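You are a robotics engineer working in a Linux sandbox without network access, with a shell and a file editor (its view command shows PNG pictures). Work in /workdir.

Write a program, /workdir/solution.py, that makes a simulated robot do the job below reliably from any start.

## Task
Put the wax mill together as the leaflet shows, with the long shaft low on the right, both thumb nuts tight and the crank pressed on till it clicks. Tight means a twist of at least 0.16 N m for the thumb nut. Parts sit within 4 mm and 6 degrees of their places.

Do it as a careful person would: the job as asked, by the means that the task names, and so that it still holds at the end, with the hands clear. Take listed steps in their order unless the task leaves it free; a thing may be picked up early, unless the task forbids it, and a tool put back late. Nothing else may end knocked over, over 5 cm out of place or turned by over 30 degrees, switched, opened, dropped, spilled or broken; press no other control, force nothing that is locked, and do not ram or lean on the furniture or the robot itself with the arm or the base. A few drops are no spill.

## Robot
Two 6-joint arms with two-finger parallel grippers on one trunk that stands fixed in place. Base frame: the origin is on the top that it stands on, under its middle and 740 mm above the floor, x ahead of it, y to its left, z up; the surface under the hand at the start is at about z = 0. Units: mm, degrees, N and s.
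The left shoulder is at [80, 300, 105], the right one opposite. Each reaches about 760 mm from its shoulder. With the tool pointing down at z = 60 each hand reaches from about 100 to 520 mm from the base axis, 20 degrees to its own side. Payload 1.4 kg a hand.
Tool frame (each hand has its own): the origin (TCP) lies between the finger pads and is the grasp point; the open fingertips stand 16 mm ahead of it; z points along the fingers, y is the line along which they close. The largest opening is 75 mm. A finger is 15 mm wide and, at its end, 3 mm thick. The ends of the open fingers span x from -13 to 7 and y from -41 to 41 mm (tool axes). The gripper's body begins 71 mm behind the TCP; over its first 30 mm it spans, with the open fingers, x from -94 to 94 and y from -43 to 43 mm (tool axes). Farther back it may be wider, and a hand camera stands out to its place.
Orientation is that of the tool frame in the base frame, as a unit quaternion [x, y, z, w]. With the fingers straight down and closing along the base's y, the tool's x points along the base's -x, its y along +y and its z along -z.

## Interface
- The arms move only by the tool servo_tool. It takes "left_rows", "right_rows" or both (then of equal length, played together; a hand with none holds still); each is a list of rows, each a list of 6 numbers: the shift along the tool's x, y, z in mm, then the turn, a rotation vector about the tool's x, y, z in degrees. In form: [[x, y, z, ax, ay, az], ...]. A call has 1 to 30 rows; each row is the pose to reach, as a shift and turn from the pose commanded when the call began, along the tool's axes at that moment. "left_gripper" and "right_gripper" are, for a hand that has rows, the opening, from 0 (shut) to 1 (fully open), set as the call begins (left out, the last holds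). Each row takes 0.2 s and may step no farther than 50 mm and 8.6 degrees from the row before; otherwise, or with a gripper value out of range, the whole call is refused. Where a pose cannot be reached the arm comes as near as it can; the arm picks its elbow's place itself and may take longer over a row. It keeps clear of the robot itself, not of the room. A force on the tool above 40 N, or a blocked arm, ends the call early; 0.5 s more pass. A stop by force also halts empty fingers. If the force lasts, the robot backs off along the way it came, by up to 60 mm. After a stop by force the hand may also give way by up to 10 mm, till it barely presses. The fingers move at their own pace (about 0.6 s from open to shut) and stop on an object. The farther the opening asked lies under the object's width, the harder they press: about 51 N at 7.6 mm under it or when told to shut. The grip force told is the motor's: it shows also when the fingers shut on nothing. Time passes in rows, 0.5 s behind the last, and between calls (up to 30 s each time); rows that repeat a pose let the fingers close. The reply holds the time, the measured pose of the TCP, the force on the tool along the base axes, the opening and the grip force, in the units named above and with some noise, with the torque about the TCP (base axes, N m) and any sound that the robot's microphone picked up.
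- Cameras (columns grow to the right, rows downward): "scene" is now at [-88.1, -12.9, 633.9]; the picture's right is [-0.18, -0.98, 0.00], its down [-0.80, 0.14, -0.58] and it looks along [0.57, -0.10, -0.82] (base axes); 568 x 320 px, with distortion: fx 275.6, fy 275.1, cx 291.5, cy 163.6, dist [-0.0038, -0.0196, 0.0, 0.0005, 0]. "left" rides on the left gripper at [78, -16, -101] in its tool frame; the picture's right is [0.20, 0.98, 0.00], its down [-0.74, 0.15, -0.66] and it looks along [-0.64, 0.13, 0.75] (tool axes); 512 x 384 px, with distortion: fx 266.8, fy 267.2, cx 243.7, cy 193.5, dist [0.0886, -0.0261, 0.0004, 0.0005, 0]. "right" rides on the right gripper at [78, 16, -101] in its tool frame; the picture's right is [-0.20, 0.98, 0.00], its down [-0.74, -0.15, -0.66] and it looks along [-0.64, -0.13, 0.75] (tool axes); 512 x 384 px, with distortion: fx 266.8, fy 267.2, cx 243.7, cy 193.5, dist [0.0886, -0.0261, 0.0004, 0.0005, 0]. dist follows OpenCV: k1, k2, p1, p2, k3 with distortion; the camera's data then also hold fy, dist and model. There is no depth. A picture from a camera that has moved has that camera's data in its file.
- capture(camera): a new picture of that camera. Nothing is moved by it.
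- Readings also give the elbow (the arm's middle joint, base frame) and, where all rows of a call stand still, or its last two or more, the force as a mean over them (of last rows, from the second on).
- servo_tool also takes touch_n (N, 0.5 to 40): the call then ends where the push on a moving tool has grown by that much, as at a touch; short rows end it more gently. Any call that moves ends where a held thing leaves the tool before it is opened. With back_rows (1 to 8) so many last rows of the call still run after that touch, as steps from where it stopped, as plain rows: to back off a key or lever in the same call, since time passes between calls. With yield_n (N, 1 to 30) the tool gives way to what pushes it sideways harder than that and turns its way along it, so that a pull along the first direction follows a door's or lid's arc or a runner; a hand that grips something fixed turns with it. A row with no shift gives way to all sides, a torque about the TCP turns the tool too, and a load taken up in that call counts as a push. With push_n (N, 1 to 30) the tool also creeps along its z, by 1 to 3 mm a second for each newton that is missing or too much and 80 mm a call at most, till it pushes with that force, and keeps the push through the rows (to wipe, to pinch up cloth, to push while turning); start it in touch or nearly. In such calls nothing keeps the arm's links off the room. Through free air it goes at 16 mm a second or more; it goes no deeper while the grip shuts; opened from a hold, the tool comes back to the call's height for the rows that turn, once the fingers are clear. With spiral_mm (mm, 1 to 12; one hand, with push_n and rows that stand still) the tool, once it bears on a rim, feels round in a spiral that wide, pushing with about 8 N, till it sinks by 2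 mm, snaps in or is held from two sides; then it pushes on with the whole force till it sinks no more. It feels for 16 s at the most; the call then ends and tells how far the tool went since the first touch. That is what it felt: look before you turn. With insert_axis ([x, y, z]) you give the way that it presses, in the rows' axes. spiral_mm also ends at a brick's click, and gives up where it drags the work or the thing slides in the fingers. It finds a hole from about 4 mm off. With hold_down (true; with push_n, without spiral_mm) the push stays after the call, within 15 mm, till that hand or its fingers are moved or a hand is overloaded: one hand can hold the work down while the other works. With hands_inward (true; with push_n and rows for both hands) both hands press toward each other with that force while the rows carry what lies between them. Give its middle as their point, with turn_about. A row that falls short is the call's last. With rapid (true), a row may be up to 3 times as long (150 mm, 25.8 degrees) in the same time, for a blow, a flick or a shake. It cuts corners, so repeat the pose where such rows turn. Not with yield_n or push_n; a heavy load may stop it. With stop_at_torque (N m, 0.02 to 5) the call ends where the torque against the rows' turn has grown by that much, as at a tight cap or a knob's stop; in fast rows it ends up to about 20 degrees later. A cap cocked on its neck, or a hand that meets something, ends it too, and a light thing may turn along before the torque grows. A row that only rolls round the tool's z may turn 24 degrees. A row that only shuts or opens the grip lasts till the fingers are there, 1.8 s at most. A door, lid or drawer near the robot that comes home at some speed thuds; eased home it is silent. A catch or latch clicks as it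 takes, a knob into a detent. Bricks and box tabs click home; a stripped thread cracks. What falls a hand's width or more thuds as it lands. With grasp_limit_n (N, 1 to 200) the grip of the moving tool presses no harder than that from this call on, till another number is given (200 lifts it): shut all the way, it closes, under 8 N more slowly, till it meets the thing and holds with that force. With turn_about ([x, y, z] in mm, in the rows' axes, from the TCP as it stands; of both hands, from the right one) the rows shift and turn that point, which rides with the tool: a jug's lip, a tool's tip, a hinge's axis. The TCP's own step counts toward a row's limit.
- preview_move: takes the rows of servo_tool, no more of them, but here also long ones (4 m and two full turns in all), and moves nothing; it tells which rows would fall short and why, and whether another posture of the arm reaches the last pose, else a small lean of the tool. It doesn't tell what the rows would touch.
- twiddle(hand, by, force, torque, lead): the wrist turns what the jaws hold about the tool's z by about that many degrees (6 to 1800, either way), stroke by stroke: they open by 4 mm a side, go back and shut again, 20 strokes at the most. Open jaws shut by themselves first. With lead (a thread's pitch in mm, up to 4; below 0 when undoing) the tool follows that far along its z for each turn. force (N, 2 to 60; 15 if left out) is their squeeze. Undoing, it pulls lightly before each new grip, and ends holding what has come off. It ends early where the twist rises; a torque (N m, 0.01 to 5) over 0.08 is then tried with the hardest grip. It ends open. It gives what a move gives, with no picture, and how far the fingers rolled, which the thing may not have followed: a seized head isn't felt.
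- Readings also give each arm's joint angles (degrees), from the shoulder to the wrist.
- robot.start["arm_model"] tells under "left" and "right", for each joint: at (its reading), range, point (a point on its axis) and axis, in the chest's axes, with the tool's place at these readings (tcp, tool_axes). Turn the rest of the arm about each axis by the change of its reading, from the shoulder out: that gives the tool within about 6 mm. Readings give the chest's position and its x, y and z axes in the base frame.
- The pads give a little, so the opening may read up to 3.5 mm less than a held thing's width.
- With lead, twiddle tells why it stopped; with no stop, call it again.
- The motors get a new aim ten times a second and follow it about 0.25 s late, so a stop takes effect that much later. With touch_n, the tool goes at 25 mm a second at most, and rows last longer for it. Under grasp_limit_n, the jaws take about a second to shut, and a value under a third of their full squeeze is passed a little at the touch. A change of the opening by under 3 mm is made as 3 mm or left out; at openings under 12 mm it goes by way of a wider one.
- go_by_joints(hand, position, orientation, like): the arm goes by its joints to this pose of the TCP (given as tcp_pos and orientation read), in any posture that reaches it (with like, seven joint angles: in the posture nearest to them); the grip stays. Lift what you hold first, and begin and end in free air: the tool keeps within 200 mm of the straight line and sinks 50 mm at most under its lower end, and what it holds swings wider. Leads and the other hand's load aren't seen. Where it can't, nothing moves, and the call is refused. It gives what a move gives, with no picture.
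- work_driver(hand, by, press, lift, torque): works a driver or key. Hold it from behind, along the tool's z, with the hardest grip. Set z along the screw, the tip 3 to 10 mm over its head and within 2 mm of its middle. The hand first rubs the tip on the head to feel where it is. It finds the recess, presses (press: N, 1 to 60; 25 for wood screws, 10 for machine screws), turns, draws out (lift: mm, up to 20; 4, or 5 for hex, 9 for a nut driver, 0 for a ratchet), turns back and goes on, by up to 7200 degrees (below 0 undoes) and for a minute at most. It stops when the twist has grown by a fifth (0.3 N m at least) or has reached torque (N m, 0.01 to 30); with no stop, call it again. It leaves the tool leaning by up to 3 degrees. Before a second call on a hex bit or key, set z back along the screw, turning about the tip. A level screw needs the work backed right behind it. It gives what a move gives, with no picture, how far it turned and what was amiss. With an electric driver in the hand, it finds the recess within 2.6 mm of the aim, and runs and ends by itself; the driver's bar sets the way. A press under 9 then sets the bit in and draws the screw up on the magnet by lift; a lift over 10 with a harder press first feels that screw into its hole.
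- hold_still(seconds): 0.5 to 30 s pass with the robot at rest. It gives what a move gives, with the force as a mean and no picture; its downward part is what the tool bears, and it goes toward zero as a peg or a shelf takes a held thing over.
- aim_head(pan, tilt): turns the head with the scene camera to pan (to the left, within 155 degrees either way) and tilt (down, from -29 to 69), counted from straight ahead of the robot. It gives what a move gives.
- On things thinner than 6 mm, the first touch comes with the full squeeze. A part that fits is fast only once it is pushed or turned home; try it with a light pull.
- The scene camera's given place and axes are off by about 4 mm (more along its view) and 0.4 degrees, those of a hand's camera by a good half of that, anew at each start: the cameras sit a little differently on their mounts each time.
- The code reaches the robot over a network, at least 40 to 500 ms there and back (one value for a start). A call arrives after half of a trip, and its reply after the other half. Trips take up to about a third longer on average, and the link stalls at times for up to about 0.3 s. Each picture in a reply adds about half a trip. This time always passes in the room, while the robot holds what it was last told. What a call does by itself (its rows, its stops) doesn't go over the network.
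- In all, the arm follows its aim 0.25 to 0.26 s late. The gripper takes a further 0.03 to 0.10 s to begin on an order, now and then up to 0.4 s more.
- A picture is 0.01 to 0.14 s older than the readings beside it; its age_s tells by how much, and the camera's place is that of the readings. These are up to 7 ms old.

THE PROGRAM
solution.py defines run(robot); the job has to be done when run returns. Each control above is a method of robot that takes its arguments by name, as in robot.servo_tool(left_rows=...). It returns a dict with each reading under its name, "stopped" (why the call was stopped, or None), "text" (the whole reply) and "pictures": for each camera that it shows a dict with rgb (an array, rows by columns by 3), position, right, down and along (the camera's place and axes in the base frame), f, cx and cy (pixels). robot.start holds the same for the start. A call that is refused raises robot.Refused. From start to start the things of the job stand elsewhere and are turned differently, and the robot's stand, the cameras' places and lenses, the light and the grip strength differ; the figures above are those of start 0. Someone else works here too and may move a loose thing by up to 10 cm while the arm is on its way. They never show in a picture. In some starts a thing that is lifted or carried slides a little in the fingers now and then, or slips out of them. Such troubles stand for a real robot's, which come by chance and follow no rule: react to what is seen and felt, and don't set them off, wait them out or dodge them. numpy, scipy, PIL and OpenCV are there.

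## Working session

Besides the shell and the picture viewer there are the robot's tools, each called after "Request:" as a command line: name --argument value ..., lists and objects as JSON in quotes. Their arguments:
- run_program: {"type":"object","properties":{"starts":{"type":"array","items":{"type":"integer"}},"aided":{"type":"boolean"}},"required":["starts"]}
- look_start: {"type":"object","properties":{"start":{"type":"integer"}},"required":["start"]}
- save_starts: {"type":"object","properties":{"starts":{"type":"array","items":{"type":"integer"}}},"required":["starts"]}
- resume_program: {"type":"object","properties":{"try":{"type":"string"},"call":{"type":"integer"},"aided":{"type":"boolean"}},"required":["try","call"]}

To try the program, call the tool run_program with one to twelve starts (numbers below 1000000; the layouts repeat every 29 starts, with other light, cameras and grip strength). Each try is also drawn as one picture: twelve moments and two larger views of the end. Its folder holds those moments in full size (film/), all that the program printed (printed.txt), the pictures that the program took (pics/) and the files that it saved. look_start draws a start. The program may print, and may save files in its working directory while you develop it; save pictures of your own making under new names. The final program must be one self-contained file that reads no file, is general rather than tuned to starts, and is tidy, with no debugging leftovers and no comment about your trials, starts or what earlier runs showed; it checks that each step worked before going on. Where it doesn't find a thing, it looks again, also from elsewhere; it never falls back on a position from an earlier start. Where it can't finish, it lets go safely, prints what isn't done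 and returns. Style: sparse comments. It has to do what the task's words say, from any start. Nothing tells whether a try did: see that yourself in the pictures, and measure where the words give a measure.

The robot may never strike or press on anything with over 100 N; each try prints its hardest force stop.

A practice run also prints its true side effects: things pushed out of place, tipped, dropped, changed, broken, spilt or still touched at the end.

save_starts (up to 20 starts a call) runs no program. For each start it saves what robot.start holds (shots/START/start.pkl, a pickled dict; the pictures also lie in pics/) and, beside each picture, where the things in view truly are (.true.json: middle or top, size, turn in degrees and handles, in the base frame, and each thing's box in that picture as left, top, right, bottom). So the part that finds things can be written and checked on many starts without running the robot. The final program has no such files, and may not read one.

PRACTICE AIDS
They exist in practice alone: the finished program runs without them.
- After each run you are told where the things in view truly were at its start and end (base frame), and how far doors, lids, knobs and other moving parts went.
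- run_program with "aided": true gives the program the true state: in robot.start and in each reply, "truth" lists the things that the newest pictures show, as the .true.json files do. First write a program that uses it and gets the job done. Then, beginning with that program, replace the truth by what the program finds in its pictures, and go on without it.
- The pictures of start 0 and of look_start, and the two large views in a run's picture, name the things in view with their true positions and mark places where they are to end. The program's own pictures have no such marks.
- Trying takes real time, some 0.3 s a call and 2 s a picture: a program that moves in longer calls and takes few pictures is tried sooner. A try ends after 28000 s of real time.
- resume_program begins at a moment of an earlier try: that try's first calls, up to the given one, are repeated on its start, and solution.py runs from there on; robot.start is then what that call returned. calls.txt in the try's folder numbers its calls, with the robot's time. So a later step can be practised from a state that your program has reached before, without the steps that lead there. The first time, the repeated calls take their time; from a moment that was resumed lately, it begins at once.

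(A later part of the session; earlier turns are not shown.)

```bash
cd /workdir && cat src/h_plan.py
```

```text
from g_motion import *


# ---------------------------------------------------------------- choosing grasps

@dataclasses.dataclass
class Grasp:
    T: np.ndarray
    width: float
    opening: float
    cost: float
    firm: bool
    skew: float

    @property
    def release(self):
        return max(self.width + 8, 27)


def grasps(width, pads, yaws, pitches, cost=0.0, rolls=(0,), gap=24, firm=True, back=8):
    """Grasps that put the middle of the fingers' ends at the pad points; only firm ones serve for fitting."""
    return [Grasp(pose(p, tool_axes(yaw, pitch, roll)) @ pose(-back * EZ), width, min(width + gap, 75),
                  cost + norm(np.subtract(p, np.mean(pads, 0))) / 12
                  + (min(abs(pitch - 20), 45) + abs(wrap(roll, 90))) / 10, firm, abs(wrap(yaw, 90)))
            for p in pads for yaw in yaws for pitch in pitches for roll in rolls]


def row(x, ys, z):
    return [(x, y, z) for y in ys]


PITCHES, ANY_PITCH, ALL_ROUND = range(0, 46, 5), range(-35, 56, 10), np.arange(-180, 180, 7.5)
GRASPS = dict(
    trough=grasps(3, row(-27.5, range(-16, 17, 4), 37), [90, -90], range(15, 46, 5))
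    + grasps(58, row(0, (-32, -16, 0, 16, 32), 35), [90], ANY_PITCH, firm=False)
    + grasps(3, [(-8, 56.5, 35), (0, 56.5, 35)], [0, 180], range(20, 46, 5), 4, firm=False)
    + grasps(58, [(0, 40, 23), (0, 40, 10), (0, 40, 36)], [90], ALL_ROUND, 5, firm=False, back=4)
    + grasps(46, [(20, 46, 23)], [0], ALL_ROUND, 5, (-90, 90), firm=False, back=0),
    long=grasps(44, row(0, range(-18, 19, 6), -4), [-90, 90], PITCHES),
    short=grasps(44, row(0, range(-18, 19, 6), -4), [90], PITCHES),
    block=grasps(27, [(0, 0, 25)], [0], PITCHES) + grasps(27, [(-2, 0, 24)], [0], range(55, 101, 5), 3)
    + grasps(27, [(0, 0, 20)], [0], ANY_PITCH, 3, (-12, 0, 12), 16, False)
    + grasps(27, [(0, 0, 18)], [0], ALL_ROUND, 5, firm=False, back=12)
    + grasps(26, [(0, 8, 19)], [90], ALL_ROUND, 5, gap=18, firm=False, back=10),
    bridge=grasps(13.6, row(0, (-8, 0, 8), 20), [90], PITCHES) + grasps(59, [(0, 0, 20)], [0], PITCHES, 3),
    board=grasps(48, row(0, range(-48, 49, 8), 11), [90], PITCHES)
    + grasps(48, row(0, range(-70, 71, 14), 12), [90], [*ANY_PITCH, 40, 50], 4, (-6, 0, 6), 15, False)
    + grasps(50, row(0, range(-70, 71, 20), 11.5), [78, 102], range(25, 56, 5), 7, (-6, 0, 6), 20, False),
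    nut=grasps(30, [(0, 0, 14.5)], [0], PITCHES)
    + grasps(30, [(0, 0, 12.5)], [0], ANY_PITCH, 3, (-10, 0, 10), 14, False)
    + grasps(30, [(0, 0, 16)], [0], ANY_PITCH, 5, (-20, 20), 14, False)
    + grasps(30, [(-6, 0, 14), (5, 0, 14)], [0], ANY_PITCH, 6, (-10, 0, 10), 11, False)
    + grasps(30, [(0, 0, 10)], [0], ALL_ROUND, 5, firm=False, back=11),
    crank=grasps(26, row(HANDLE_X, (-50, -42), 0), [90], (45, 50, 55), -3, (-15, 0, 15, 165, 180, 195))
    + grasps(26, row(HANDLE_X, (-50, -42), 0), [90, -90], range(-10, 41, 10), 14, (-25, 0, 25, 155, 180, 205))
    + grasps(26, row(HANDLE_X, (-50, -42), 0), [90, -90], ANY_PITCH, 2, (-20, 0, 20, 160, 180, 200), firm=False, back=10)
    + grasps(6, [(30, -21, 0)], [0, 180], ANY_PITCH, 3, (0, 180), firm=False, back=11))
HALF_TURN, ROLLED = spins(2, [0, 180]), spins(1, np.arange(0, 360, 10))
SYMMETRIES = dict(trough=HALF_TURN, long=ROLLED, short=np.r_[ROLLED, ROLLED @ HALF_TURN[1]], block=HALF_TURN,
                  bridge=HALF_TURN, board=HALF_TURN, nut=spins(2, np.arange(0, 360, 10)), crank=np.eye(4)[None])


@dataclasses.dataclass
class Approach:
    """The poses that a part passes on its way in, and the opened hand's ways out: shifts, or mm straight back."""
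    stops: np.ndarray
    exits: list
    frame: Thing = None
    cost: float = 0.0

    @property
    def way(self):
        return self.frame.T @ self.stops if self.frame else self.stops

    @property
    def direction(self):
        A, B = self.way[1:3, :3, 3]
        return (B - A) / norm(B - A)


@dataclasses.dataclass
class Plan:
    arm: Arm
    grasp: Grasp
    picked: np.ndarray
    approach: Approach


STANDOFF, LIFT, BACK_OUT = pose(-50 * EZ), pose(30 * EZ), [50, 30]
TIPS = (0, 12, -12, 25, -25, 40, -40)


def best_of(costs, extra, count):
    """The best index and its further cost, which is slow to work out; None if there is none."""
    found, least, further, since = None, np.inf, np.inf, 0
    for index in cheapest(costs, count):
        since += found is not None
        if costs[index] >= least or since > 25:
            break
        more = extra(*index)
        if costs[index] + more < least:
            found, least, further = index, costs[index] + more, more
    return found, further


def crowding(slack, least=1.0):
    return 9 * max(0.0, 1 / max(slack, 0.3) - 0.4) if slack > least else np.inf


def shunning(arm, tools):
    """The added cost of tool poses like those that have failed before."""
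    return sum(4.0 * ((norm(tools[..., :3, 3] - T[:3, 3], axis=-1) < 40)
                      & ((tools[..., :3, :3] * T[:3, :3]).sum((-1, -2)) > 2.85)) for T in arm.shunned)


def tipped(kind, grasp, angles):
    """Small turns about the line between the fingers, after which a part that is let go falls back on its side."""
    return np.array([turned(np.eye(4), angle * grasp.T[:3, 1], middle(kind)) for angle in angles])


def above_table(tools):
    """Whether a hand comes from above and stays off the table."""
    X = np.r_[PALM.corners, HAND["left"].corners[-8:], np.vstack([V for _, V in make_fingers(42)])]
    return ((tools[..., 2, :3] @ X.T).min(-1) + tools[..., 2, 3] > 1.5) & (tools[..., 2, 2] < -0.55)


class Planner(Mover):
    @staticmethod
    def slack(arm, stops, opening, bodies):
        """The least clearance on a straight way."""
        q, room = backward(arm.base, np.array([stops[0], *lines(stops, 8)]))
        points, least = hand_points(arm, opening), min(3.5, (room.min() - 1) / 2)
        for part in (q[::-12], *(q[k::3] for k in range(min(3, len(q))))):
            if least > -1:
                least = min(least, clearance(arm, part, points, bodies, 12).min())
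        return least

    def lifts(self, kind, T, tool):
        """The tool's poses as it gets a part free of where it lies."""
        x, y, _ = apply(inv(self.frame.T) @ T, middle(kind))
        if abs(x) > 45 or abs(y) > 95:
            return [LIFT @ tool]
        if kind == "trough":
            return [shifted(tool, 14 * EZ - out * self.frame.T[:3, 0]) for out in (0, 135)]
        return [shifted(tool, EZ * max(STUD_TOP + 6 - lowest(kind, T), 20))]

    def pick_cost(self, arm, thing, T, grasp):
        tool, least = T @ grasp.T, 3.0
        bodies = self.obstacles(arm, [thing]) + self.zones(arm, tool)
        for stops, opening, others, bonus in (([tool], grasp.opening, [(thing.shape, T)], 0.4),
                                              ([tool @ STANDOFF, tool @ pose(-14 * EZ)], grasp.opening, [], -1),
                                              ([tool, *self.lifts(thing.kind, T, tool)], grasp.width, [], 0.4)):
            if least > 1:
                least = min(least, bonus + self.slack(arm, stops, opening, bodies + others))
        return crowding(least)

    def exit_from(self, arm, thing, tool, opening, exits):
        """The freest of the ways out, with its clearance."""
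        bodies, ways = self.obstacles(arm, [thing]) + self.zones(arm, tool), []
        for way in exits:
            shifts = [-way * tool[:3, 2]] if np.isscalar(way) else way @ self.frame.T[:3, :3].T
            stops = [shifted(tool, shift) for shift in shifts]
            ways.append((self.slack(arm, [tool, *stops], opening, bodies), stops))
            if ways[-1][0] > 1.5:
                break
        return max(ways, key=lambda way: way[0])

    def put_cost(self, arm, thing, approach, grasp, needed=None):
        tools, needed = approach.way @ grasp.T, needed or (0.1 if thing.hand else 1.0)
        X = np.vstack([apply(T, skin(thing.shape, 16)) for T in lines([approach.way[0], *approach.way], 20)])
        loose = [t for t in self.things if t is not thing and not t.placed and t.kind != "frame"]
        least = min([t.shape.distance(apply(inv(t.T), X), 12.0).min() / 5 for t in loose] + [3.0])
        if least > needed:
            bodies = self.obstacles(arm, [thing]) + self.zones(arm, tools[-1])
            least = min(least + 1, self.slack(arm, tools, grasp.width, bodies))
        if least > needed:
            least = min(least, 0.7 + self.exit_from(arm, thing, tools[-1], grasp.release - 2, approach.exits)[0])
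        return crowding(least, needed)

    @staticmethod
    def table_costs(arm, tools):
        """How hard tool poses at the table are to come to and to leave; infinite out of reach."""
        cost, down = np.full(tools.shape[:-2], np.inf), tools[..., 2, 2] < -0.55
        q, room = backward(arm.base, np.stack([tools[down], tools[down] @ STANDOFF, LIFT @ tools[down]]))
        room = room.min(0)
        cost[down] = np.where(room > 3, 30 / np.maximum(room, 1) + np.abs(q[0, :, 5]) / 60, np.inf)
        return cost + 8 * np.abs(tools[..., 2, 1]) + shunning(arm, tools)

    @staticmethod
    def mill_costs(arm, tools, approaches, least):
        tools = np.array([a.way for a in approaches]) @ tools[:, None, None]
        q, room = backward(arm.base, tools)
        room = room.min(-1)
        cost = 40 / np.maximum(room, 1) + np.abs(q[..., -1, 5]) / 60 + [a.cost for a in approaches]
        return np.where(room > least, cost + shunning(arm, tools[:, :, 2]), np.inf)

    def approaches(self, kind, side):
        """The ways into the mill for a part; side tells the left one of a pair from the right one."""
        up, stroke, turns = [[45 * EZ]], [], SYMMETRIES[kind][:1 if kind == "trough" else None]
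        if kind == "trough":
            ways = [([(x, 0, z + tilt / 2) for x, z in ((-135, high), (0, high), (0, BASE_TOP))], rot(-EY * tilt),
                     tilt / 5 + high / 12 - 2) for tilt in (8, 12, 16) for high in (24, 42)]
            exits = [[(-7, 0, 27), (-125, 0, 27)], [(-2, 0, 28), (-125, 0, 28)]]
        elif kind in ("long", "short"):
            ways = [([(0, 0, 205), (0, 0, 177), (0, 0, SHAFT_Z + 44 * (kind == "short"))], None, 0)]
            exits = [[(110 if kind == "long" else 70) * EZ], *BACK_OUT]
        elif kind == "block":
            ways, exits = [([(0, side * CHEEK_Y, z) for z in (190, 169, BLOCK_Z + 3)], None, 0)], up + BACK_OUT
        elif kind == "bridge":
            ways, exits = [([(0, 0, z) for z in (205, STUD_TOP + 3, BRIDGE_Z)], None, 0)], BACK_OUT + up
        elif kind == "nut":
            ways = [([(side * STUD_X, side * CHEEK_Y, z) for z in (208, STUD_TOP + 4.5, STUD_TOP - 2)], None, 0)]
            exits, stroke = BACK_OUT + up, spins(2, [-50, -100])
        elif kind == "board":
            ways = [([(PIN_X - 30, 0, 137), (PIN_X, 0, 121), (PIN_X, 0, 111)], rot(-EY * tilt), tilt / 3)
                    for tilt in (10, 13, 16, 19, 22)]
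            exits = [[(-8, 0, 22), (-60, 0, 36)]]
        else:
            ways = [([(0, SHOULDER_Y - y, SHAFT_Z) for y in (45, 19, 0, -12)], rot(EY * spin), abs(spin - 90) / 30)
                    for spin in range(-60, 241, 10)]
            exits = BACK_OUT
        ways = [([pose(p, R) for p in stops] + [pose(stops[-1]) @ T for T in stroke], cost) for stops, R, cost in ways]
        return [Approach(np.array(stops) @ S, exits, self.frame, cost) for stops, cost in ways for S in turns]

    def resting_places(self, thing, up):
        """Poses on free table where a part may be laid down, with a cost for each."""
        bodies = [(t.shape, t.T) for t in self.things if t is not thing and t.hand is None] + self.fixtures
        bodies += [(SHAPES["trough"], flat(*at[:2])) for kind, at in self.last_seen.items() if kind in self.missing()]
        turn = 360 if thing.kind in ("crank", "long") or abs(up[2]) < 1 else 1 if thing.kind == "nut" else 180
        places = np.array([flat(x, y, 0, yaw) for x in range(130, 490, 35) for y in range(-420, 421, 35)
                           if self.inland(np.array([x, y, 0])) > 130 for yaw in range(0, turn, 30)]) @ lying(thing.kind, up)
        X = (skin(thing.shape, 30) @ places[:, :3, :3].swapaxes(1, 2) + places[:, None, :3, 3]).reshape(-1, 3)
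        room = np.min([shape.distance(apply(inv(T), X), 60.0) for shape, T in bodies], 0)
        room = room.reshape(len(places), -1).min(1)
        cost = 160 / np.maximum(room, 1) + norm(places[:, :2, 3] - self.place(thing)[:2, 3], axis=1) / 150
        return places[room > 25], cost[room > 25]

    def plan(self, thing, side, stopover=False):
        """A plan that fits the part; else, or if a stopover is asked, one that lays it down to be gripped anew.

        For a part that lies close to an arm's foot it is left to the robot how near it lets the hand come."""
        for self.leeway in (0, 3, 7, 12):
            if plan := self.seek_plan(thing, side, stopover):
                return plan
        raise Trouble(f"no grasp was found for the {thing.kind}")

    def seek_plan(self, thing, side, stopover):
        kind, options, turns = thing.kind, GRASPS[thing.kind], SYMMETRIES[thing.kind]
        if thing.hand:
            options = [dataclasses.replace(thing.grasp, T=inv(thing.T))] + options
        approaches, poses = self.approaches(kind, side), self.place(thing) @ turns
        tools, own, firm = (np.array([getattr(g, key) for g in options]) for key in ("T", "cost", "firm"))
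        pick = np.array([self.table_costs(arm, poses @ tools[:, None]) for arm in self.arms])
        put = np.full((2, len(options), len(approaches)), np.inf)
        put[:, firm] = [self.mill_costs(arm, tools[firm], approaches, 1 if thing.hand else 4) for arm in self.arms]
        if thing.hand:
            pick[:] = np.inf
            pick[self.arms.index(thing.hand), 0, 0] = 0

        @functools.cache
        def picked(a, g):
            if thing.hand:
                return poses[0], 0
            k, cost = best_of(pick[a, g], lambda k: self.pick_cost(self.arms[a], thing, poses[k], options[g]), 36)
            return k and poses[k], cost

        @functools.cache
        def fitted(a, g):
            k, cost = best_of(put[a, g], lambda k: self.put_cost(self.arms[a], thing, approaches[k], options[g]), 24)
            return k and approaches[k[0]], cost

        def both(a, g):
            return picked(a, g)[1] + fitted(a, g)[1] if np.isfinite(picked(a, g)[1]) else np.inf

        def some(among, costs, check=lambda a, g: (None, 0)):
            """A few grasps of each arm that pass the check, with their costs."""
            costs = np.where(among, own + costs.min(2), np.inf)
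            found = [(a, g) for a in (0, 1) for g in itertools.islice(
                (g for g, in cheapest(costs[a], 400) if np.isfinite(check(a, g)[1])), 8)]
            return [(self.arms[a], options[g], check(a, g)[0], costs[a, g] + check(a, g)[1]) for a, g in found]

        direct = not stopover and best_of(own + pick.min(2) + put.min(2), both, 250)[0]
        if direct:
            return Plan(self.arms[direct[0]], options[direct[1]], picked(*direct)[0], fitted(*direct)[0])
        ups, tips = SIDES.get(kind, [EZ]), np.array([tipped(kind, g, TIPS[:3]) @ g.T for g in options])
        usable = np.array([above_table(lying(kind, up) @ turns[:, None, None] @ tips).any(0) for up in ups])
        takes, lays = usable[..., 0], usable.any(2)
        takes[:, 0] &= thing.hand is None
        onward = [functools.partial(some, take, put, fitted) for take in takes]
        for _ in range(3):
            leads = np.zeros(len(options), bool)
            for up, lay, seconds in zip(ups, lays, onward):
                if seconds := seconds():
                    leads |= lay
                    firsts = some(lay, pick, picked)
                    if plan := firsts and self.plan_stopover(thing, up, firsts, seconds, TIPS[:3]):
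                        return plan
            onward = [functools.partial(some, take & leads, np.zeros((2, 1, 1))) for take in takes]
        if thing.hand:
            as_it_hangs = tool_axes(0, 15)[2] @ thing.T[:3, :3]
            for up, height in [(up, 0) for up in ups] + [(as_it_hangs, 14)]:
                if plan := self.plan_stopover(thing, up, some(True, pick, picked), [], TIPS, height):
                    return plan

    def plan_stopover(self, thing, up, firsts, seconds, angles, height=0):
        """Lays a part down with one of the first grasps where one of the second ones can take it."""
        kind, turns, legs = thing.kind, SYMMETRIES[thing.kind], []
        turns = turns[::3 if len(turns) > 2 else 1]
        for arm, grasp, picked, cost in firsts:
            tips = [(tip, abs(angle)) for tip, angle in zip(tipped(kind, grasp, angles), angles)
                    if above_table(pose(height * EZ) @ lying(kind, up) @ turns @ tip @ grasp.T).any()]
            legs += [(arm, grasp, picked, cost + angle / 3, tip) for tip, angle in tips[:2]]
        legs = sorted(legs, key=lambda leg: leg[3])[:16]
        places, spot = self.resting_places(thing, up)
        if not legs or not len(places):
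            return None
        places = pose(height * EZ) @ places[:, None] @ turns

        def costs(arm, T, cost):
            return self.table_costs(arm, places @ T) + np.where(above_table(places[0] @ T), cost, np.inf)

        down = np.array([costs(arm, tip @ grasp.T, cost) for arm, grasp, _, cost, tip in legs])
        again = np.array([costs(arm, grasp.T, cost) for arm, grasp, _, cost in seconds])

        @functools.cache
        def hop(i, p):
            P = places[p, down[i, p].argmin()] @ legs[i][4]
            P = shifted(P, EZ * (height - lowest(kind, P)))
            approach = Approach(np.array([LIFT @ P, pose(4 * EZ) @ P, P]), BACK_OUT)
            return approach, self.put_cost(legs[i][0], thing, approach, legs[i][1])

        @functools.cache
        def retaken(j, p):
            return self.pick_cost(seconds[j][0], thing, places[p, again[j, p].argmin()], seconds[j][1]) if seconds else 0

        total = down.min(2)[:, None] + (1.5 * again.min(2) if seconds else 0) + spot
        for table in (total, total + self.random.uniform(0, 12, total.shape)):
            found = best_of(table, lambda i, j, p: hop(i, p)[1] + (np.isfinite(hop(i, p)[1]) and retaken(j, p)), 200)[0]
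            if found:
                return Plan(*legs[found[0]][:3], hop(found[0], found[2])[0])
```

```bash
cd /workdir && cat src/k_job.py
```

```text
from j_hands import *


# ---------------------------------------------------------------- the job

STEPS = [("trough", 1), ("long", 1), ("short", 1), ("block", 1), ("block", -1), ("bridge", 1),
         ("nut", 1), ("nut", -1), ("board", 1), ("crank", 1)]
STROKE, THREAD_PITCH = 100, 1.25
TIGHT, TIGHT_ENOUGH = 0.33, 0.24
FEATHER_GRIP, LIGHT_GRIP, FIRM_GRIP = 8, 15, 45
HANDLE = np.array([HANDLE_X, -46, 0])


def seat(kind, side):
    """Where a part belongs in the mill."""
    at = dict(trough=(0, 0, BASE_TOP), long=(0, 0, SHAFT_Z), short=(0, 0, SHAFT_Z + 44),
              block=(0, side * CHEEK_Y, BLOCK_Z), bridge=(0, 0, BRIDGE_Z), board=(PIN_X, 0, BRACKET_TOP),
              nut=(side * STUD_X, side * CHEEK_Y, NUT_Z), crank=(0, SHOULDER_Y, SHAFT_Z))
    return pose(at[kind], rot(EY * 90 * (kind == "crank")))


class Job(Handler):
    def survey(self):
        self.search("frame")
        if not self.of_kind("frame"):
            raise Trouble("the frame was not found")
        for arm in self.arms:
            self.calibrate(arm)
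        self.find_all()

    def find_all(self):
        for kind in COUNT:
            if kind in self.missing():
                self.search(kind)

    def miss(self, thing, side):
        """A part's shift and turn from its seat, in the mill's axes."""
        S, P = seat(thing.kind, side), inv(self.frame.T) @ self.place(thing)
        if thing.kind in (*ROUND, "crank"):
            axis = ROUND.get(thing.kind, EY)
            return np.r_[(P - S)[:3, 3], np.degrees(np.cross(axis, P[:3, :3] @ axis))]
        return min((untwist(inv(S) @ P @ turn) for turn in SYMMETRIES[thing.kind]), key=lambda d: norm(d[3:]))

    def sits(self, thing, side):
        miss = self.miss(thing, side) / (1 + 0.15 * thing.refits)
        if thing.kind in (*IN_CRADLE, "trough"):
            miss[1] /= 2
        return norm(miss[:3]) < 3.3 and norm(miss[3:]) < 4.5

    def look_from_afar(self, thing):
        """Looks at a part in the mill from a good place; tells whether it is there, or None if it is hidden."""
        place = self.vantage(self.arms, sample_points(thing, thing.T), lambda along: 3 * np.abs(along[:, 2] + 0.55),
                             (170, 220, 270), [thing])
        if place:
            view = self.look_from(place)
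            self.observe(view, self.frame)
            turns = spins(1, np.arange(30, 360, 30)) if thing.kind == "crank" else []
            return self.track([view], thing, SHAKES, rivals=[(thing.T @ T, spread([1, 2, 1, 1, 12, 1])) for T in turns])[0]

    def choose(self, kind, side):
        """A part of a kind that is not yet fitted; one that was lost over its seat is sought there first."""
        home = self.frame.T @ seat(kind, side)
        if kind in self.missing() and norm((self.last_seen.get(kind, np.zeros(3)) - home[:3, 3])[:2]) < 40:
            thing = Thing(kind, home)
            self.attach(thing, home, [1] * 6)
            if self.look_from_afar(thing):
                self.things.append(thing)
                thing.placed = self.sits(thing, side) and kind not in ("nut", "crank")
        if all(t.fitted for t in self.of_kind(kind)):
            self.search(kind)
        loose = [t for t in self.of_kind(kind) if not t.fitted]
        if not loose:
            raise Trouble(f"the {kind} was not found")
        return max(loose, key=lambda t: (lowest(kind, t.T) > 4, side * t.T[1, 3]))

    def fetch(self, thing, side):
        """Takes a part so that it can be fitted, laying it down in between where that is needed."""
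        for _ in range(6):
            self.pick(thing, side)
            thing.plan = self.plan(thing, side)
            if thing.plan.approach.frame:
                return thing.plan.approach
            self.lay_down(thing, thing.plan.approach)
        raise Trouble(f"the {thing.kind} could not be taken the right way")

    # ------------------------------------------------------------ parts that are set in

    def shortfall(self, thing, approach):
        return (approach.way[2] - self.place(thing))[:3, 3] @ approach.direction

    def nudge(self, thing, approach, advance, aside=0):
        """Moves the command on along the way, against what the part is seen to be off its line, and out of a jam."""
        arm, P, goal, way = thing.hand, self.place(thing), approach.way[2], approach.direction
        off = (goal - P)[:3, 3] - way * self.shortfall(thing, approach)
        turn = np.degrees(np.cross(P[:3, 1], goal[:3, 1])) if thing.kind == "crank" else rotvec(goal @ inv(P))
        across = arm.force - way * (arm.force @ way)
        give = 0.45 * across * (1 - 5 / max(norm(across), 5)) * (thing.kind != "crank")
        aim = shifted(turned(arm.true(arm.aim), 0.8 * turn, P[:3, 3]), 0.5 * off + give + advance * way + aside)
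        stopped = self.press(arm, aim, aim, step=max(3, advance / 4))["stopped"]
        self.inspect(arm, True)
        return stopped

    def lower(self, thing, approach, short):
        """Leads a part along the last stretch, by short steps while it may catch on a rim; tells what is left."""
        arm, length = thing.hand, norm((approach.way[2] - approach.way[1])[:3, 3])
        left, stalls = self.shortfall(thing, approach), 0
        for _ in range(12):
            if left < 1.2 or stalls > (0 if left < min(short, 6) - 0.5 else 2):
                break
            at_rim = length - left < (13 if thing.kind == "block" else 8)
            step = min(left + 2.5 + 2 * stalls, 6.5 if at_rim else 11 if stalls else 30)
            self.nudge(thing, approach, step - (arm.true(arm.aim) - arm.true())[:3, 3] @ approach.direction)
            before, left = left, self.shortfall(thing, approach)
            stalls = stalls + 1 if before - left < 1.5 else 0
        return left

    def feel_round(self, thing, approach):
        arm = thing.hand
        self.grip(arm, None, push_n=8, spiral_mm=4, insert_axis=(approach.direction @ arm.true()[:3, :3]).tolist())
        arm.aim = arm.read
        self.inspect(arm, True)

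    def insert(self, thing, approach, short):
        for attempt in range(4):
            left = self.lower(thing, approach, short)
            if left > short and attempt % 2:
                self.feel_round(thing, approach)
                left = self.lower(thing, approach, short)
            if left <= short:
                return
            self.press(thing.hand, pose(-2 * approach.direction) @ approach.way[1] @ inv(thing.T))
            self.align(thing, approach, 1)
        raise Trouble(f"the {thing.kind} did not go in")

    def set_in(self, thing, approach):
        self.insert(thing, approach, 6 if thing.kind in IN_CRADLE else 3)
        thing.placed = True
        self.let_go(thing, approach.exits)

    def check_seat(self, thing, side, arm):
        """Makes sure that a part which was let go sits in its place."""
        home = self.frame.T @ pose(EY * self.miss(thing, side)[1]) @ seat(thing.kind, side)
        self.attach(thing, home, [1] * 6)
        if arm and any(self.track(self.look_at_mill(arm), thing, SHAKES)) and self.sits(thing, side):
            return
        self.attach(thing, home, [1] * 6)
        self.expect(thing)
        if not self.sits(thing, side):
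            thing.placed, thing.refits = False, thing.refits + 1
            raise Trouble(f"the {thing.kind} does not sit in its place")

    def expect(self, thing):
        if self.look_from_afar(thing) is False:
            self.upset(thing)
            self.forget(thing)
            raise Trouble(f"the {thing.kind} has left its place")

    # ------------------------------------------------------------ nuts

    def stroke(self, thing, height, first, last, step=8):
        """The tool's poses as it turns a nut at a height from one angle to another."""
        start = thing.plan.approach.stops[2].copy()
        start[2, 3] = height
        angles = np.linspace(first, last, int(abs(last - first) / step) + 2)
        return self.frame.T @ start @ spins(2, -angles) @ (inv(thing.T) if thing.hand else thing.grasp.T)

    def stroke_angle(self, thing):
        return -yaw_of(thing.plan.arm.true() @ inv(self.stroke(thing, NUT_Z, 0, 0)[0]))

    def start_nut(self, thing, approach):
        """Turns a nut onto its stud and keeps hold of it until a light pull shows that the thread has caught."""
        arm = thing.hand
        for _ in range(4):
            self.press(arm, self.stroke(thing, STUD_TOP - 3, 0, 0)[0], step=2)
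            self.play(arm, self.stroke(thing, STUD_TOP - 3, 0, STROKE), pressing=True)
            self.inspect(arm, True)
            if self.caught(thing):
                thing.placed = True
                return self.loose_hold(thing)
            self.play(arm, self.stroke(thing, STUD_TOP + 4, STROKE, 0))
            self.align(thing, approach, 1)
        raise Trouble("the nut did not catch the thread")

    def caught(self, thing):
        arm, low = thing.hand, thing.hand.true()
        self.press(arm, pose(7 * EZ) @ low)
        if arm.true()[2, 3] - low[2, 3] < 3.5:
            self.press(arm, low)
            return True
        return False

    def tighten(self, thing, side, arm):
        """Runs a nut down in a light grip, then turns it in a firm one until two strokes in a row meet the torque."""
        home = self.frame.T @ seat("nut", side)
        self.attach(thing, pose(EZ * max(self.miss(thing, side)[2], 0)) @ home, [0.3, 0.3, 1, 0.2, 0.2, 0.1])
        if not arm:
            arm = thing.plan.arm
            self.go(arm, self.stroke(thing, thing.T[2, 3], 0, 0)[0] @ STANDOFF, thing.grasp.opening)
            self.look_at_mill(arm)
            self.straight(arm, self.stroke(thing, thing.T[2, 3], 0, 0)[0], step=12)
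            self.settle(arm, self.stroke(thing, thing.T[2, 3], 0, 0)[0], 1.2)
        stops = 0
        for count in range(45):
            above = max(self.miss(thing, side)[2], 0)
            self.reach_back(arm, thing, NUT_Z + above, count % 3 == 0)
            firm = above < 1.5 or count > 18
            self.grip(arm, 0, grasp_limit_n=HARDEST if count > 30 else FIRM_GRIP if firm else LIGHT_GRIP)
            if abs(arm.opening - thing.grasp.width) > 4:
                self.grip(arm, 44)
                self.upset(thing)
                self.forget(thing)
                raise Trouble("the nut is not on its stud")
            torque = firm and (TIGHT_ENOUGH if count > 30 else TIGHT)
            stopped = self.turn_nut(arm, thing, NUT_Z + above - 0.5, torque, stops and count <= 30) and above < 3
            stops = stops + 1 if stopped and (not stops or self.stroke_angle(thing) < 50) else int(stopped)
            if stops == 2:
                self.wring(arm, thing)
                return self.leave(arm, thing, thing.plan.approach.exits)
        raise Trouble("the nut did not get tight")

    def wring(self, arm, thing):
        """A stop springs back, so the twist is built up once more by small steps."""
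        for _ in range(7):
            if arm.torque[2] < TIGHT:
                self.press(arm, turned(arm.true(arm.aim), -2 * EZ, thing.T[:3, 3]))

    def reach_back(self, arm, thing, height, look):
        arm.way_out = [arm.true() @ STANDOFF]
        self.run_free(arm, [arm.true(between(arm.read, arm.aim, 0.5))] * 3
                      + list(self.stroke(thing, height, self.stroke_angle(thing), 0)), opening=44, pressing=True)
        arm.way_out = [arm.true() @ STANDOFF]
        if look:
            self.track(self.look_at_mill(arm), thing, [spread([0.1, 0.1, 1, 0.1, 0.1, 0])])

    def turn_nut(self, arm, thing, height, torque, slow):
        """One stroke; tells whether the torque stopped it."""
        poses = self.stroke(thing, height, 0, 48, 2.5) if slow else self.stroke(thing, height, 0, STROKE)
        reply = self.play(arm, poses[1:], pressing=True, **dict(stop_at_torque=torque) if torque else {})
        thing.T = shifted(thing.T, -EZ * THREAD_PITCH * self.stroke_angle(thing) / 360 * (height > NUT_Z - 0.5))
        return bool(reply["stopped"]) and "torque" in reply["stopped"]

    # ------------------------------------------------------------ crank

    def press_on(self, thing, approach):
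        """Slips the crank onto the shaft and pushes, keeping it straight, until it is heard to click.

        The handle lies off the axis, so the push is aimed toward the hub; else it would lever the fingers open."""
        arm, self.clicks = thing.hand, 0
        self.insert(thing, approach, 9)
        for _ in range(16):
            bearing = -arm.force @ approach.direction > 7
            if self.clicks or self.nudge(thing, approach, 4 + 2 * bearing, -7 * bearing * self.place(thing)[:3, 0]):
                break
        self.relax(arm)
        if not self.clicks:
            raise Trouble("the crank did not click")
        self.inspect(arm, True)
        thing.placed = True
        self.let_go(thing, approach.exits)

    def spin(self, thing):
        """The turn that would bring the crank's arm straight down."""
        x, _, z = (inv(self.frame.T) @ thing.T)[:3, 0]
        return np.degrees(np.arctan2(x, -z))

    def on_shaft(self, thing, spin, play):
        return self.frame.T @ pose(EY * play) @ seat("crank", 1) @ spins(1, -spin)

    def winding(self, thing, angle):
        """An arm and the tool's poses that take the handle round by an angle and draw the shaft back; else None."""
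        shares, play = np.linspace(0, 1, int(abs(angle) / 7) + 2), self.miss(thing, 1)[1]
        cranks = np.array([self.on_shaft(thing, self.spin(thing) - angle * share, play - np.clip(play, 0, 3) * share)
                           for share in shares])
        pitch, first, last = box(range(-15, 66, 10), range(-75, 76, 15), range(-75, 76, 15)).T
        leans = np.array([pose(R=tool_axes(90, lean)) for lean in pitch])
        ways = self.frame.T @ spins(1, first[:, None] + np.outer(last - first, shares)) @ leans[:, None]
        ways[..., :3, 3] = cranks[:, :3] @ np.r_[HANDLE, 1] - 9 * ways[..., :3, 2]
        ways = np.concatenate([ways[:, :1] @ STANDOFF, ways, ways[:, -1:] @ STANDOFF], 1)
        room = np.array([backward(arm.base, ways)[1].min(1) for arm in self.arms])
        costs = (abs(first) + abs(last) + abs(last - first - angle) + 2 * abs(pitch - 35)) / 60 + 30 / np.maximum(room, 1)
        costs = np.where(room > 3, costs + [shunning(arm, ways[:, 1]) + 0 * pitch for arm in self.arms], np.inf)

        def crowded(a, k):
            arm, way, least = self.arms[a], ways[k], 3.0
            checks = [(way[-2:], 36, [(CRANK_ARM, cranks[-1])]), (way[:2], 44, [(CRANK_ARM, cranks[0])])]
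            checks += [([T], 30, [(CRANK_ARM, C)]) for T, C in zip(way[1:-1:3], cranks[::3])]
            others = self.obstacles(arm, [thing]) + self.zones(arm, way[-2])
            for stops, opening, bodies in [(way[-2:], 36, others), *checks, (way, 40, others)]:
                if least > 0.7:
                    least = min(least, self.slack(arm, stops, opening, bodies))
            return crowding(least, 0.7)

        if best := best_of(costs, crowded, 300)[0]:
            return self.arms[best[0]], ways[best[1]]

    def wind(self, thing, arm, way):
        """Takes the handle round; it rolls in the light grip."""
        self.attempt = arm, way[1]
        if norm(untwist(inv(way[0]) @ arm.true())) > 3:
            self.go(arm, way[0], 44)
        way = inv(self.frame.T) @ way
        self.look_at_mill(arm)
        way = self.frame.T @ way
        arm.way_out = [way[0]]
        self.straight(arm, way[1], step=12, opening=44)
        self.grip(arm, 0, grasp_limit_n=FEATHER_GRIP)
        arm.way_out = []
        self.play(arm, [*way[2:-1], way[-2]], pressing=True)
        arm.way_out = [arm.true() @ STANDOFF]
        self.settle(arm, way[-2], 1.2, 2)
        self.relax(arm)
        self.grip(arm, 36)
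        self.withdraw(arm)

    def hang(self, thing, side, arm):
        """Turns the crank until its arm hangs down."""
        spin = self.spin(thing)
        for count in range(7):
            self.attach(thing, self.on_shaft(thing, spin, np.clip(self.miss(thing, side)[1], -3, 3)), [0.7] * 6)
            doubts = [spread([0.3, 2, 0.3, 0.3, turn, 0.3]) for turn in (3, 12)]
            if not (arm and any(self.track(self.look_at_mill(arm), thing, doubts, 0.4))):
                self.expect(thing)
            spin = self.spin(thing)
            if abs(spin) < 2 + count / 2:
                return
            for angle in (spin, spin / 2, spin - 360 * np.sign(spin)):
                if found := self.winding(thing, angle):
                    arm, spin = found[0], spin - angle
                    self.wind(thing, *found)
                    break
            else:
                break
        raise Trouble("the crank does not hang down")

    # ------------------------------------------------------------ the order of work

    def fit(self, kind, side):
        begin = dict(nut=self.start_nut, crank=self.press_on).get(kind, self.set_in)
        complete = dict(nut=self.tighten, crank=self.hang).get(kind, self.check_seat)
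        thing, arm = self.choose(kind, side), None
        if thing.refits and not thing.placed:
            thing.placed, thing.refits = self.sits(thing, side), thing.refits + 1
        if not thing.placed:
            approach = self.fetch(thing, side)
            arm = thing.hand
            self.bring(thing, approach)
            begin(thing, approach)
        complete(thing, side, arm)
        self.attach(thing, thing.T, [0.7] * 6)
        thing.fitted = True

    def recover(self):
        """Gets both hands free and into the open."""
        for arm in self.arms:
            if not arm.load and arm.squeeze > 3 and arm.opening > 1:
                self.grip(arm, arm.opening + 12)
            try:
                self.withdraw(arm)
            except Trouble:
                if thing := arm.load:
                    approach = thing.plan.approach
                    thing.placed = bool(approach.frame) and norm((self.place(thing) - approach.way[2])[:3, 3]) < 12
                    self.let_go(thing, BACK_OUT)
            if arm.load:
                self.lay_down(arm.load, self.plan(arm.load, 1, stopover=True).approach)

    def persist(self, step, *arguments):
        """Tries a step until it works, shunning what failed; now and then the loose parts are sought anew."""
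        for attempt in range(10):
            self.attempt = None
            try:
                self.recover()
                if attempt % 4 == 3 and arguments:
                    for thing in [t for t in self.things if t.kind in TAKEN and lowest(t.kind, t.T) < 4]:
                        self.forget(thing)
                    self.find_all()
                step(*arguments)
                return True
            except (Trouble, np.linalg.LinAlgError) as trouble:
                self.report(trouble)
                if self.attempt:
                    self.attempt[0].shunned.append(self.attempt[1])
        return False

    def report(self, trouble):
        print(f"Trying again: {trouble}.")

    def work(self):
        done = 0
        if self.persist(self.survey):
            while done < len(STEPS) and self.persist(self.fit, *STEPS[done]):
                done += 1
        self.persist(lambda: [self.park(arm) for arm in self.arms])
        print("Not done: " + ", ".join(kind for kind, _ in STEPS[done:]) if STEPS[done:] else "The mill is assembled.")


TAKEN = {kind for kind, _ in STEPS}


def run(robot):
    Job(robot).work()
```

```bash
cd /workdir && cat src/f_world.py; cat tmp/w21.py; cat tmp/dryall.sh; nproc
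```

```text
from e_arm import *


# ---------------------------------------------------------------- what is known of arms and things

# Errors of an arm: six joint offsets, the give of three joints, what is left at the tool, the camera's mount.
OFFSETS, GIVE, REST, MOUNT = slice(0, 6), slice(6, 9), slice(9, 15), slice(15, 21)
REST_SIGMA = np.array([1.2, 1.2, 1.2, 0.3, 0.3, 0.3])
ARM_SIGMA = np.r_[[1.6] * 6, [0.12] * 3, REST_SIGMA, [2.0] * 3, [0.3] * 3]
HEAD_SIGMA = np.r_[[0] * 15, 3, 3, 6, [0.4] * 3]
COUNT = dict(frame=1, trough=1, bridge=1, board=1, cradle=1, crank=1, block=2, nut=2, long=1, short=1)
MASS = dict(long=0.3, short=0.3, trough=0.1, bridge=0.1, board=0.05, crank=0.1)


class Thing:
    """Its pose is in the base frame or, while it is held, in that tool's frame."""

    def __init__(self, kind, T):
        self.kind, self.shape, self.T = kind, SHAPES[kind], T
        self.hand = self.grasp = self.plan = None
        self.placed = self.fitted = self.tumbled = False
        self.refits = 0


class Arm:
    def __init__(self, hand, start):
        self.hand, self.side = hand, 1 if hand == "left" else -1
        self.base = (np.array(start["arm_model"][hand]["point"][0]) + start["chest position"])[:2]
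        self.errors, self.load, self.watching = np.zeros(21), None, False
        self.way_out, self.shunned = [], []
        self.errors[GIVE] = 0.12
        self.parked = np.array([15.0 * self.side, -30, 90, 70, 0, 0])
        self.take_readings(start)
        self.aim = self.read
        self.mount = inv(self.read) @ View(start["pictures"][hand]).pose

    def take_readings(self, reply):
        R = Rotation.from_quat(reply[self.hand + "_orientation"]).as_matrix()
        self.read, self.opening = pose(reply[self.hand + "_tcp_pos"], R), reply[self.hand + "_opening"]
        self.force, self.torque = (np.array(reply[self.hand + k]) for k in ("_force", "_wrist_torque"))
        self.squeeze = reply[self.hand + "_gripper_force"]

    def offsets(self, q):
        """True less read joint angles; the pitch joints give under the weight that they carry."""
        tool, links = forward(self.base, q)
        out = np.array([*rot(EZ * q[0])[:2, 0], 0])
        r = np.r_[links[:, :3, 3] @ out, apply(tool, [(-44.2, 0, -166.2), (-44, 0, -100), (0, 0, 0)]) @ out]
        at = np.r_[(r[:3] + r[1:4]) / 2, r[3:]]
        mass = np.array([1.2, 1.0, 0.4, 0.4, 0.7, MASS.get(self.load.kind, 0) if self.load else 0])
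        torque = [mass[k:] @ (at[k:] - r[k]) * 9.81e-3 for k in range(3)]
        return self.errors[OFFSETS] + np.r_[0, self.errors[GIVE] * torque, 0, 0]

    def true(self, read=None):
        q = backward(self.base, self.read if read is None else read)[0]
        return forward(self.base, q + self.offsets(q))[0] @ twist(self.errors[REST])

    def as_read(self, T):
        q = backward(self.base, T @ inv(twist(self.errors[REST])))[0]
        return forward(self.base, q - self.offsets(q - self.offsets(q)))[0]

    def camera(self, given):
        return self.true(given @ inv(self.mount)) @ self.lens()

    def lens(self):
        return self.mount @ twist(self.errors[MOUNT])

    def joints(self):
        return backward(self.base, self.true())[0]

    def bodies(self, q=None):
        tool, links = forward(self.base, self.joints() if q is None else q)
        hand = [(HAND[self.hand], tool)] + [(shape, tool @ T) for shape, T in fingers(self.opening)]
        return hand + list(zip(LINKS, links))


class Head:
    hand = "scene"

    def __init__(self):
        self.errors = np.zeros(21)

    def camera(self, given):
        return given @ twist(self.errors[MOUNT])


class World:
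    """A Kalman filter over the errors of arms and cameras and the poses of the things."""

    def __init__(self, start):
        self.arms, self.head = [Arm(hand, start) for hand in HANDS], Head()
        self.things, self.slots, self.cov, self.white = [], {}, np.zeros((0, 0)), {}
        self.last_seen, self.fallen = {}, set()
        for arm in self.arms:
            self.assume(arm, np.diag(ARM_SIGMA ** 2))
        self.assume(self.head, np.diag(HEAD_SIGMA ** 2))
        self.fixtures = [(ARM_FOOT, flat(*arm.base)) for arm in self.arms] + [(HEAD_POLE, np.eye(4))]

    def assume(self, key, cov):
        if key not in self.slots:
            self.slots[key] = np.arange(len(cov)) + len(self.cov)
            self.cov = np.pad(self.cov, (0, len(cov)))
        i = self.slots[key]
        self.cov[i] = self.cov[:, i] = 0
        self.cov[np.ix_(i, i)] = cov

    def loosen(self, key, cov, part=slice(None)):
        i = self.slots[key][part]
        self.cov[np.ix_(i, i)] += cov

    def state(self):
        return self.cov.copy(), {key: (key.T if isinstance(key, Thing) else key.errors).copy() for key in self.slots}

    def restore(self, state):
        self.cov = state[0].copy()
        for key, value in state[1].items():
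            setattr(key, "T" if isinstance(key, Thing) else "errors", value.copy())

    def travelled(self, arm, way):
        keep, i = np.exp(-way / 200), self.slots[arm][REST]
        arm.errors[REST] *= keep
        self.cov[i] *= keep
        self.cov[:, i] *= keep
        self.loosen(arm, np.diag(REST_SIGMA ** 2) * (1 - keep ** 2), REST)

    def lay(self, thing, T, shift, turn):
        """Takes the thing to lie on the table, within so many mm and degrees."""
        thing.T, thing.hand = T, None
        self.assume(thing, planar(T, shift, turn))
        if thing not in self.things:
            self.things.append(thing)

    def attach(self, thing, T, sigmas):
        """Takes the thing to sit in the mill, so that it shares the doubt of the frame's pose."""
        thing.T, thing.hand = T, None
        self.assume(thing, spread(sigmas))
        i, j, A = self.slots[thing], self.slots[self.frame], adjoint(inv(T) @ self.frame.T)
        self.cov[i] += A @ self.cov[j]
        self.cov[:, i] += self.cov[:, j] @ A.T

    def upset(self, thing):
        """Notes that a thing may have come to lie on another side."""
        thing.tumbled = True
        self.fallen.add(thing.kind)

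    def forget(self, thing):
        self.things.remove(thing)
        self.last_seen[thing.kind] = self.place(thing)[:3, 3]
        if thing.hand:
            thing.hand.load = None
            self.upset(thing)

    def of_kind(self, *kinds):
        return [t for t in self.things if t.kind in kinds]

    def missing(self):
        return [kind for kind, count in COUNT.items() if len(self.of_kind(kind)) < count]

    @property
    def frame(self):
        return self.of_kind("frame")[0]

    def in_mill_axes(self, X):
        return (X - self.frame.T[:3, 3]) @ self.frame.T[:3, :3]

    def inland(self, X):
        """How far points lie inside the bench's edges; till the mill is found, inside the robot's reach."""
        if not self.of_kind("frame"):
            return np.minimum(X[..., 0] + 100, 660 - norm(X[..., :2], axis=-1))
        return (BENCH - np.abs(self.in_mill_axes(X)[..., :2])).min(-1)

    @staticmethod
    def place(thing):
        return thing.T if thing.hand is None else thing.hand.true() @ thing.T

    def shot(self, eye, picture):
        """A picture, with its colours set against the table's."""
        view = View(picture)
        view.eye = eye
        uv = np.stack(np.meshgrid(*(np.arange(3, n, 6) for n in view.size)), -1).reshape(-1, 2)
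        bare = (self.inland(self.table_points(view, uv)) > 20) & (view.mask(self.in_view(view))[uv[:, 1], uv[:, 0]] == 0)
        tint = view.tint[uv[bare, 1], uv[bare, 0]]
        if len(tint) > 400:
            self.white[eye] = np.median(tint[tint[:, 2] > np.percentile(tint[:, 2], 30)], 0)
        view.tint -= self.white.get(eye, 0)
        return view

    @staticmethod
    def table_points(view, uv, height=0.0):
        C = view.eye.camera(view.pose)
        D = view.rays(uv) @ C[:3, :3].T
        return C[:3, 3] + D * (height - C[2, 3]) / np.minimum(D[:, 2:], -1e-3)

    def seen_from(self, view, thing):
        if thing.hand is view.eye:
            return inv(view.eye.lens()) @ thing.T
        return inv(view.eye.camera(view.pose)) @ self.place(thing)

    def in_view(self, view, but=None):
        """Everything that may hide something, in the camera's frame."""
        eye, C = view.eye, inv(view.eye.camera(view.pose))
        robot = self.fixtures + [body for arm in self.arms if arm is not eye for body in arm.bodies()]
        bodies = [(t.shape, self.seen_from(view, t)) for t in self.things if t is not but]
        bodies += [(shape, C @ T) for shape, T in robot]
        if eye is not self.head:
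            bodies += [(shape, inv(eye.lens()) @ T) for shape, T in fingers(eye.opening) + [(PALM, np.eye(4))]]
        return [(shape, T) for shape, T in bodies if view.may_show(shape, T)]

    def match(self, view, thing, others=None):
        """Fits a thing to a picture without taking the result over."""
        T, G = self.seen_from(view, thing), np.zeros((6, len(self.cov)))
        if not view.may_show(thing.shape, T):
            return dict(d=np.zeros(6), share=0.0, length=0.0)
        for source in {view.eye, thing.hand or view.eye}:
            for k, i in enumerate(self.slots[source]):
                if self.cov[i, i] > 0:
                    source.errors[k] += 0.02
                    G[:, i] = untwist(inv(T) @ self.seen_from(view, thing)) * 50
                    source.errors[k] -= 0.02
        G[:, self.slots[thing]] = np.eye(6)
        before = G @ self.cov @ G.T + np.diag([0.2, 0.2, 0.2, 0.05, 0.05, 0.05]) ** 2
        others = self.in_view(view, thing) if others is None else others
        d, after, share, length = view.fit(thing.shape, T, before, others)
        return dict(G=G, before=before, after=after, d=d, share=share, length=length)

    def accept(self, m):
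        gain = self.cov @ m["G"].T @ inv(m["before"])
        self.cov -= gain @ (m["before"] - m["after"]) @ gain.T
        change = gain @ m["d"]
        for key, i in self.slots.items():
            if isinstance(key, Thing):
                key.T = key.T @ twist(change[i])
            else:
                key.errors += change[i]

    def observe(self, view, thing, least=0.33):
        """Takes over what the picture shows of a thing; the less that is, the better it has to fit."""
        m = self.match(view, thing)
        there = (m["share"] - least) * m["length"] > 30
        if there:
            self.accept(m)
        return there
import os; os.environ['DRY']='/workdir/tmp/dry21'
from dry import *
import dry as D
def world(n,upto,**moves):
    D.n=n; W=dry(Job)(Fake(n)); W.search('frame')
    for k in ('nut','block'):
        while k in W.missing(): W.search(k)
    for kind,side in STEPS[:upto]:
        t=W.choose(kind,side); W.attach(t,W.frame.T@seat(kind,side),[1]*6); t.placed=t.fitted=True
    return W
def tell(W,t,side=1):
    t0=time.time()
    try:
        p=W.plan(t,side); g=p.grasp.T
        return '%s w%d z%s %s (%ds)'%(p.arm.hand[0],p.grasp.width,g[:3,2].round(2).tolist(),'final c%.1f'%p.approach.cost if p.approach.frame else 'hop %s'%p.approach.way[2][:2,3],time.time()-t0)
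    except Trouble: return 'FAIL (%ds)'%(time.time()-t0)
for n in $@; do mkdir -p tmp/dry$n; DRY=/workdir/tmp/dry$n ./py tmp/dry.py "[$n]" | grep -v "stroke\|made up\|watcher\|-> 0\| end" | tr "\n" " "; grep "plan.*hop" tmp/dry$n/log.txt | cut -d" " -f4 | uniq | tr "\n" " "; echo; done
2
```

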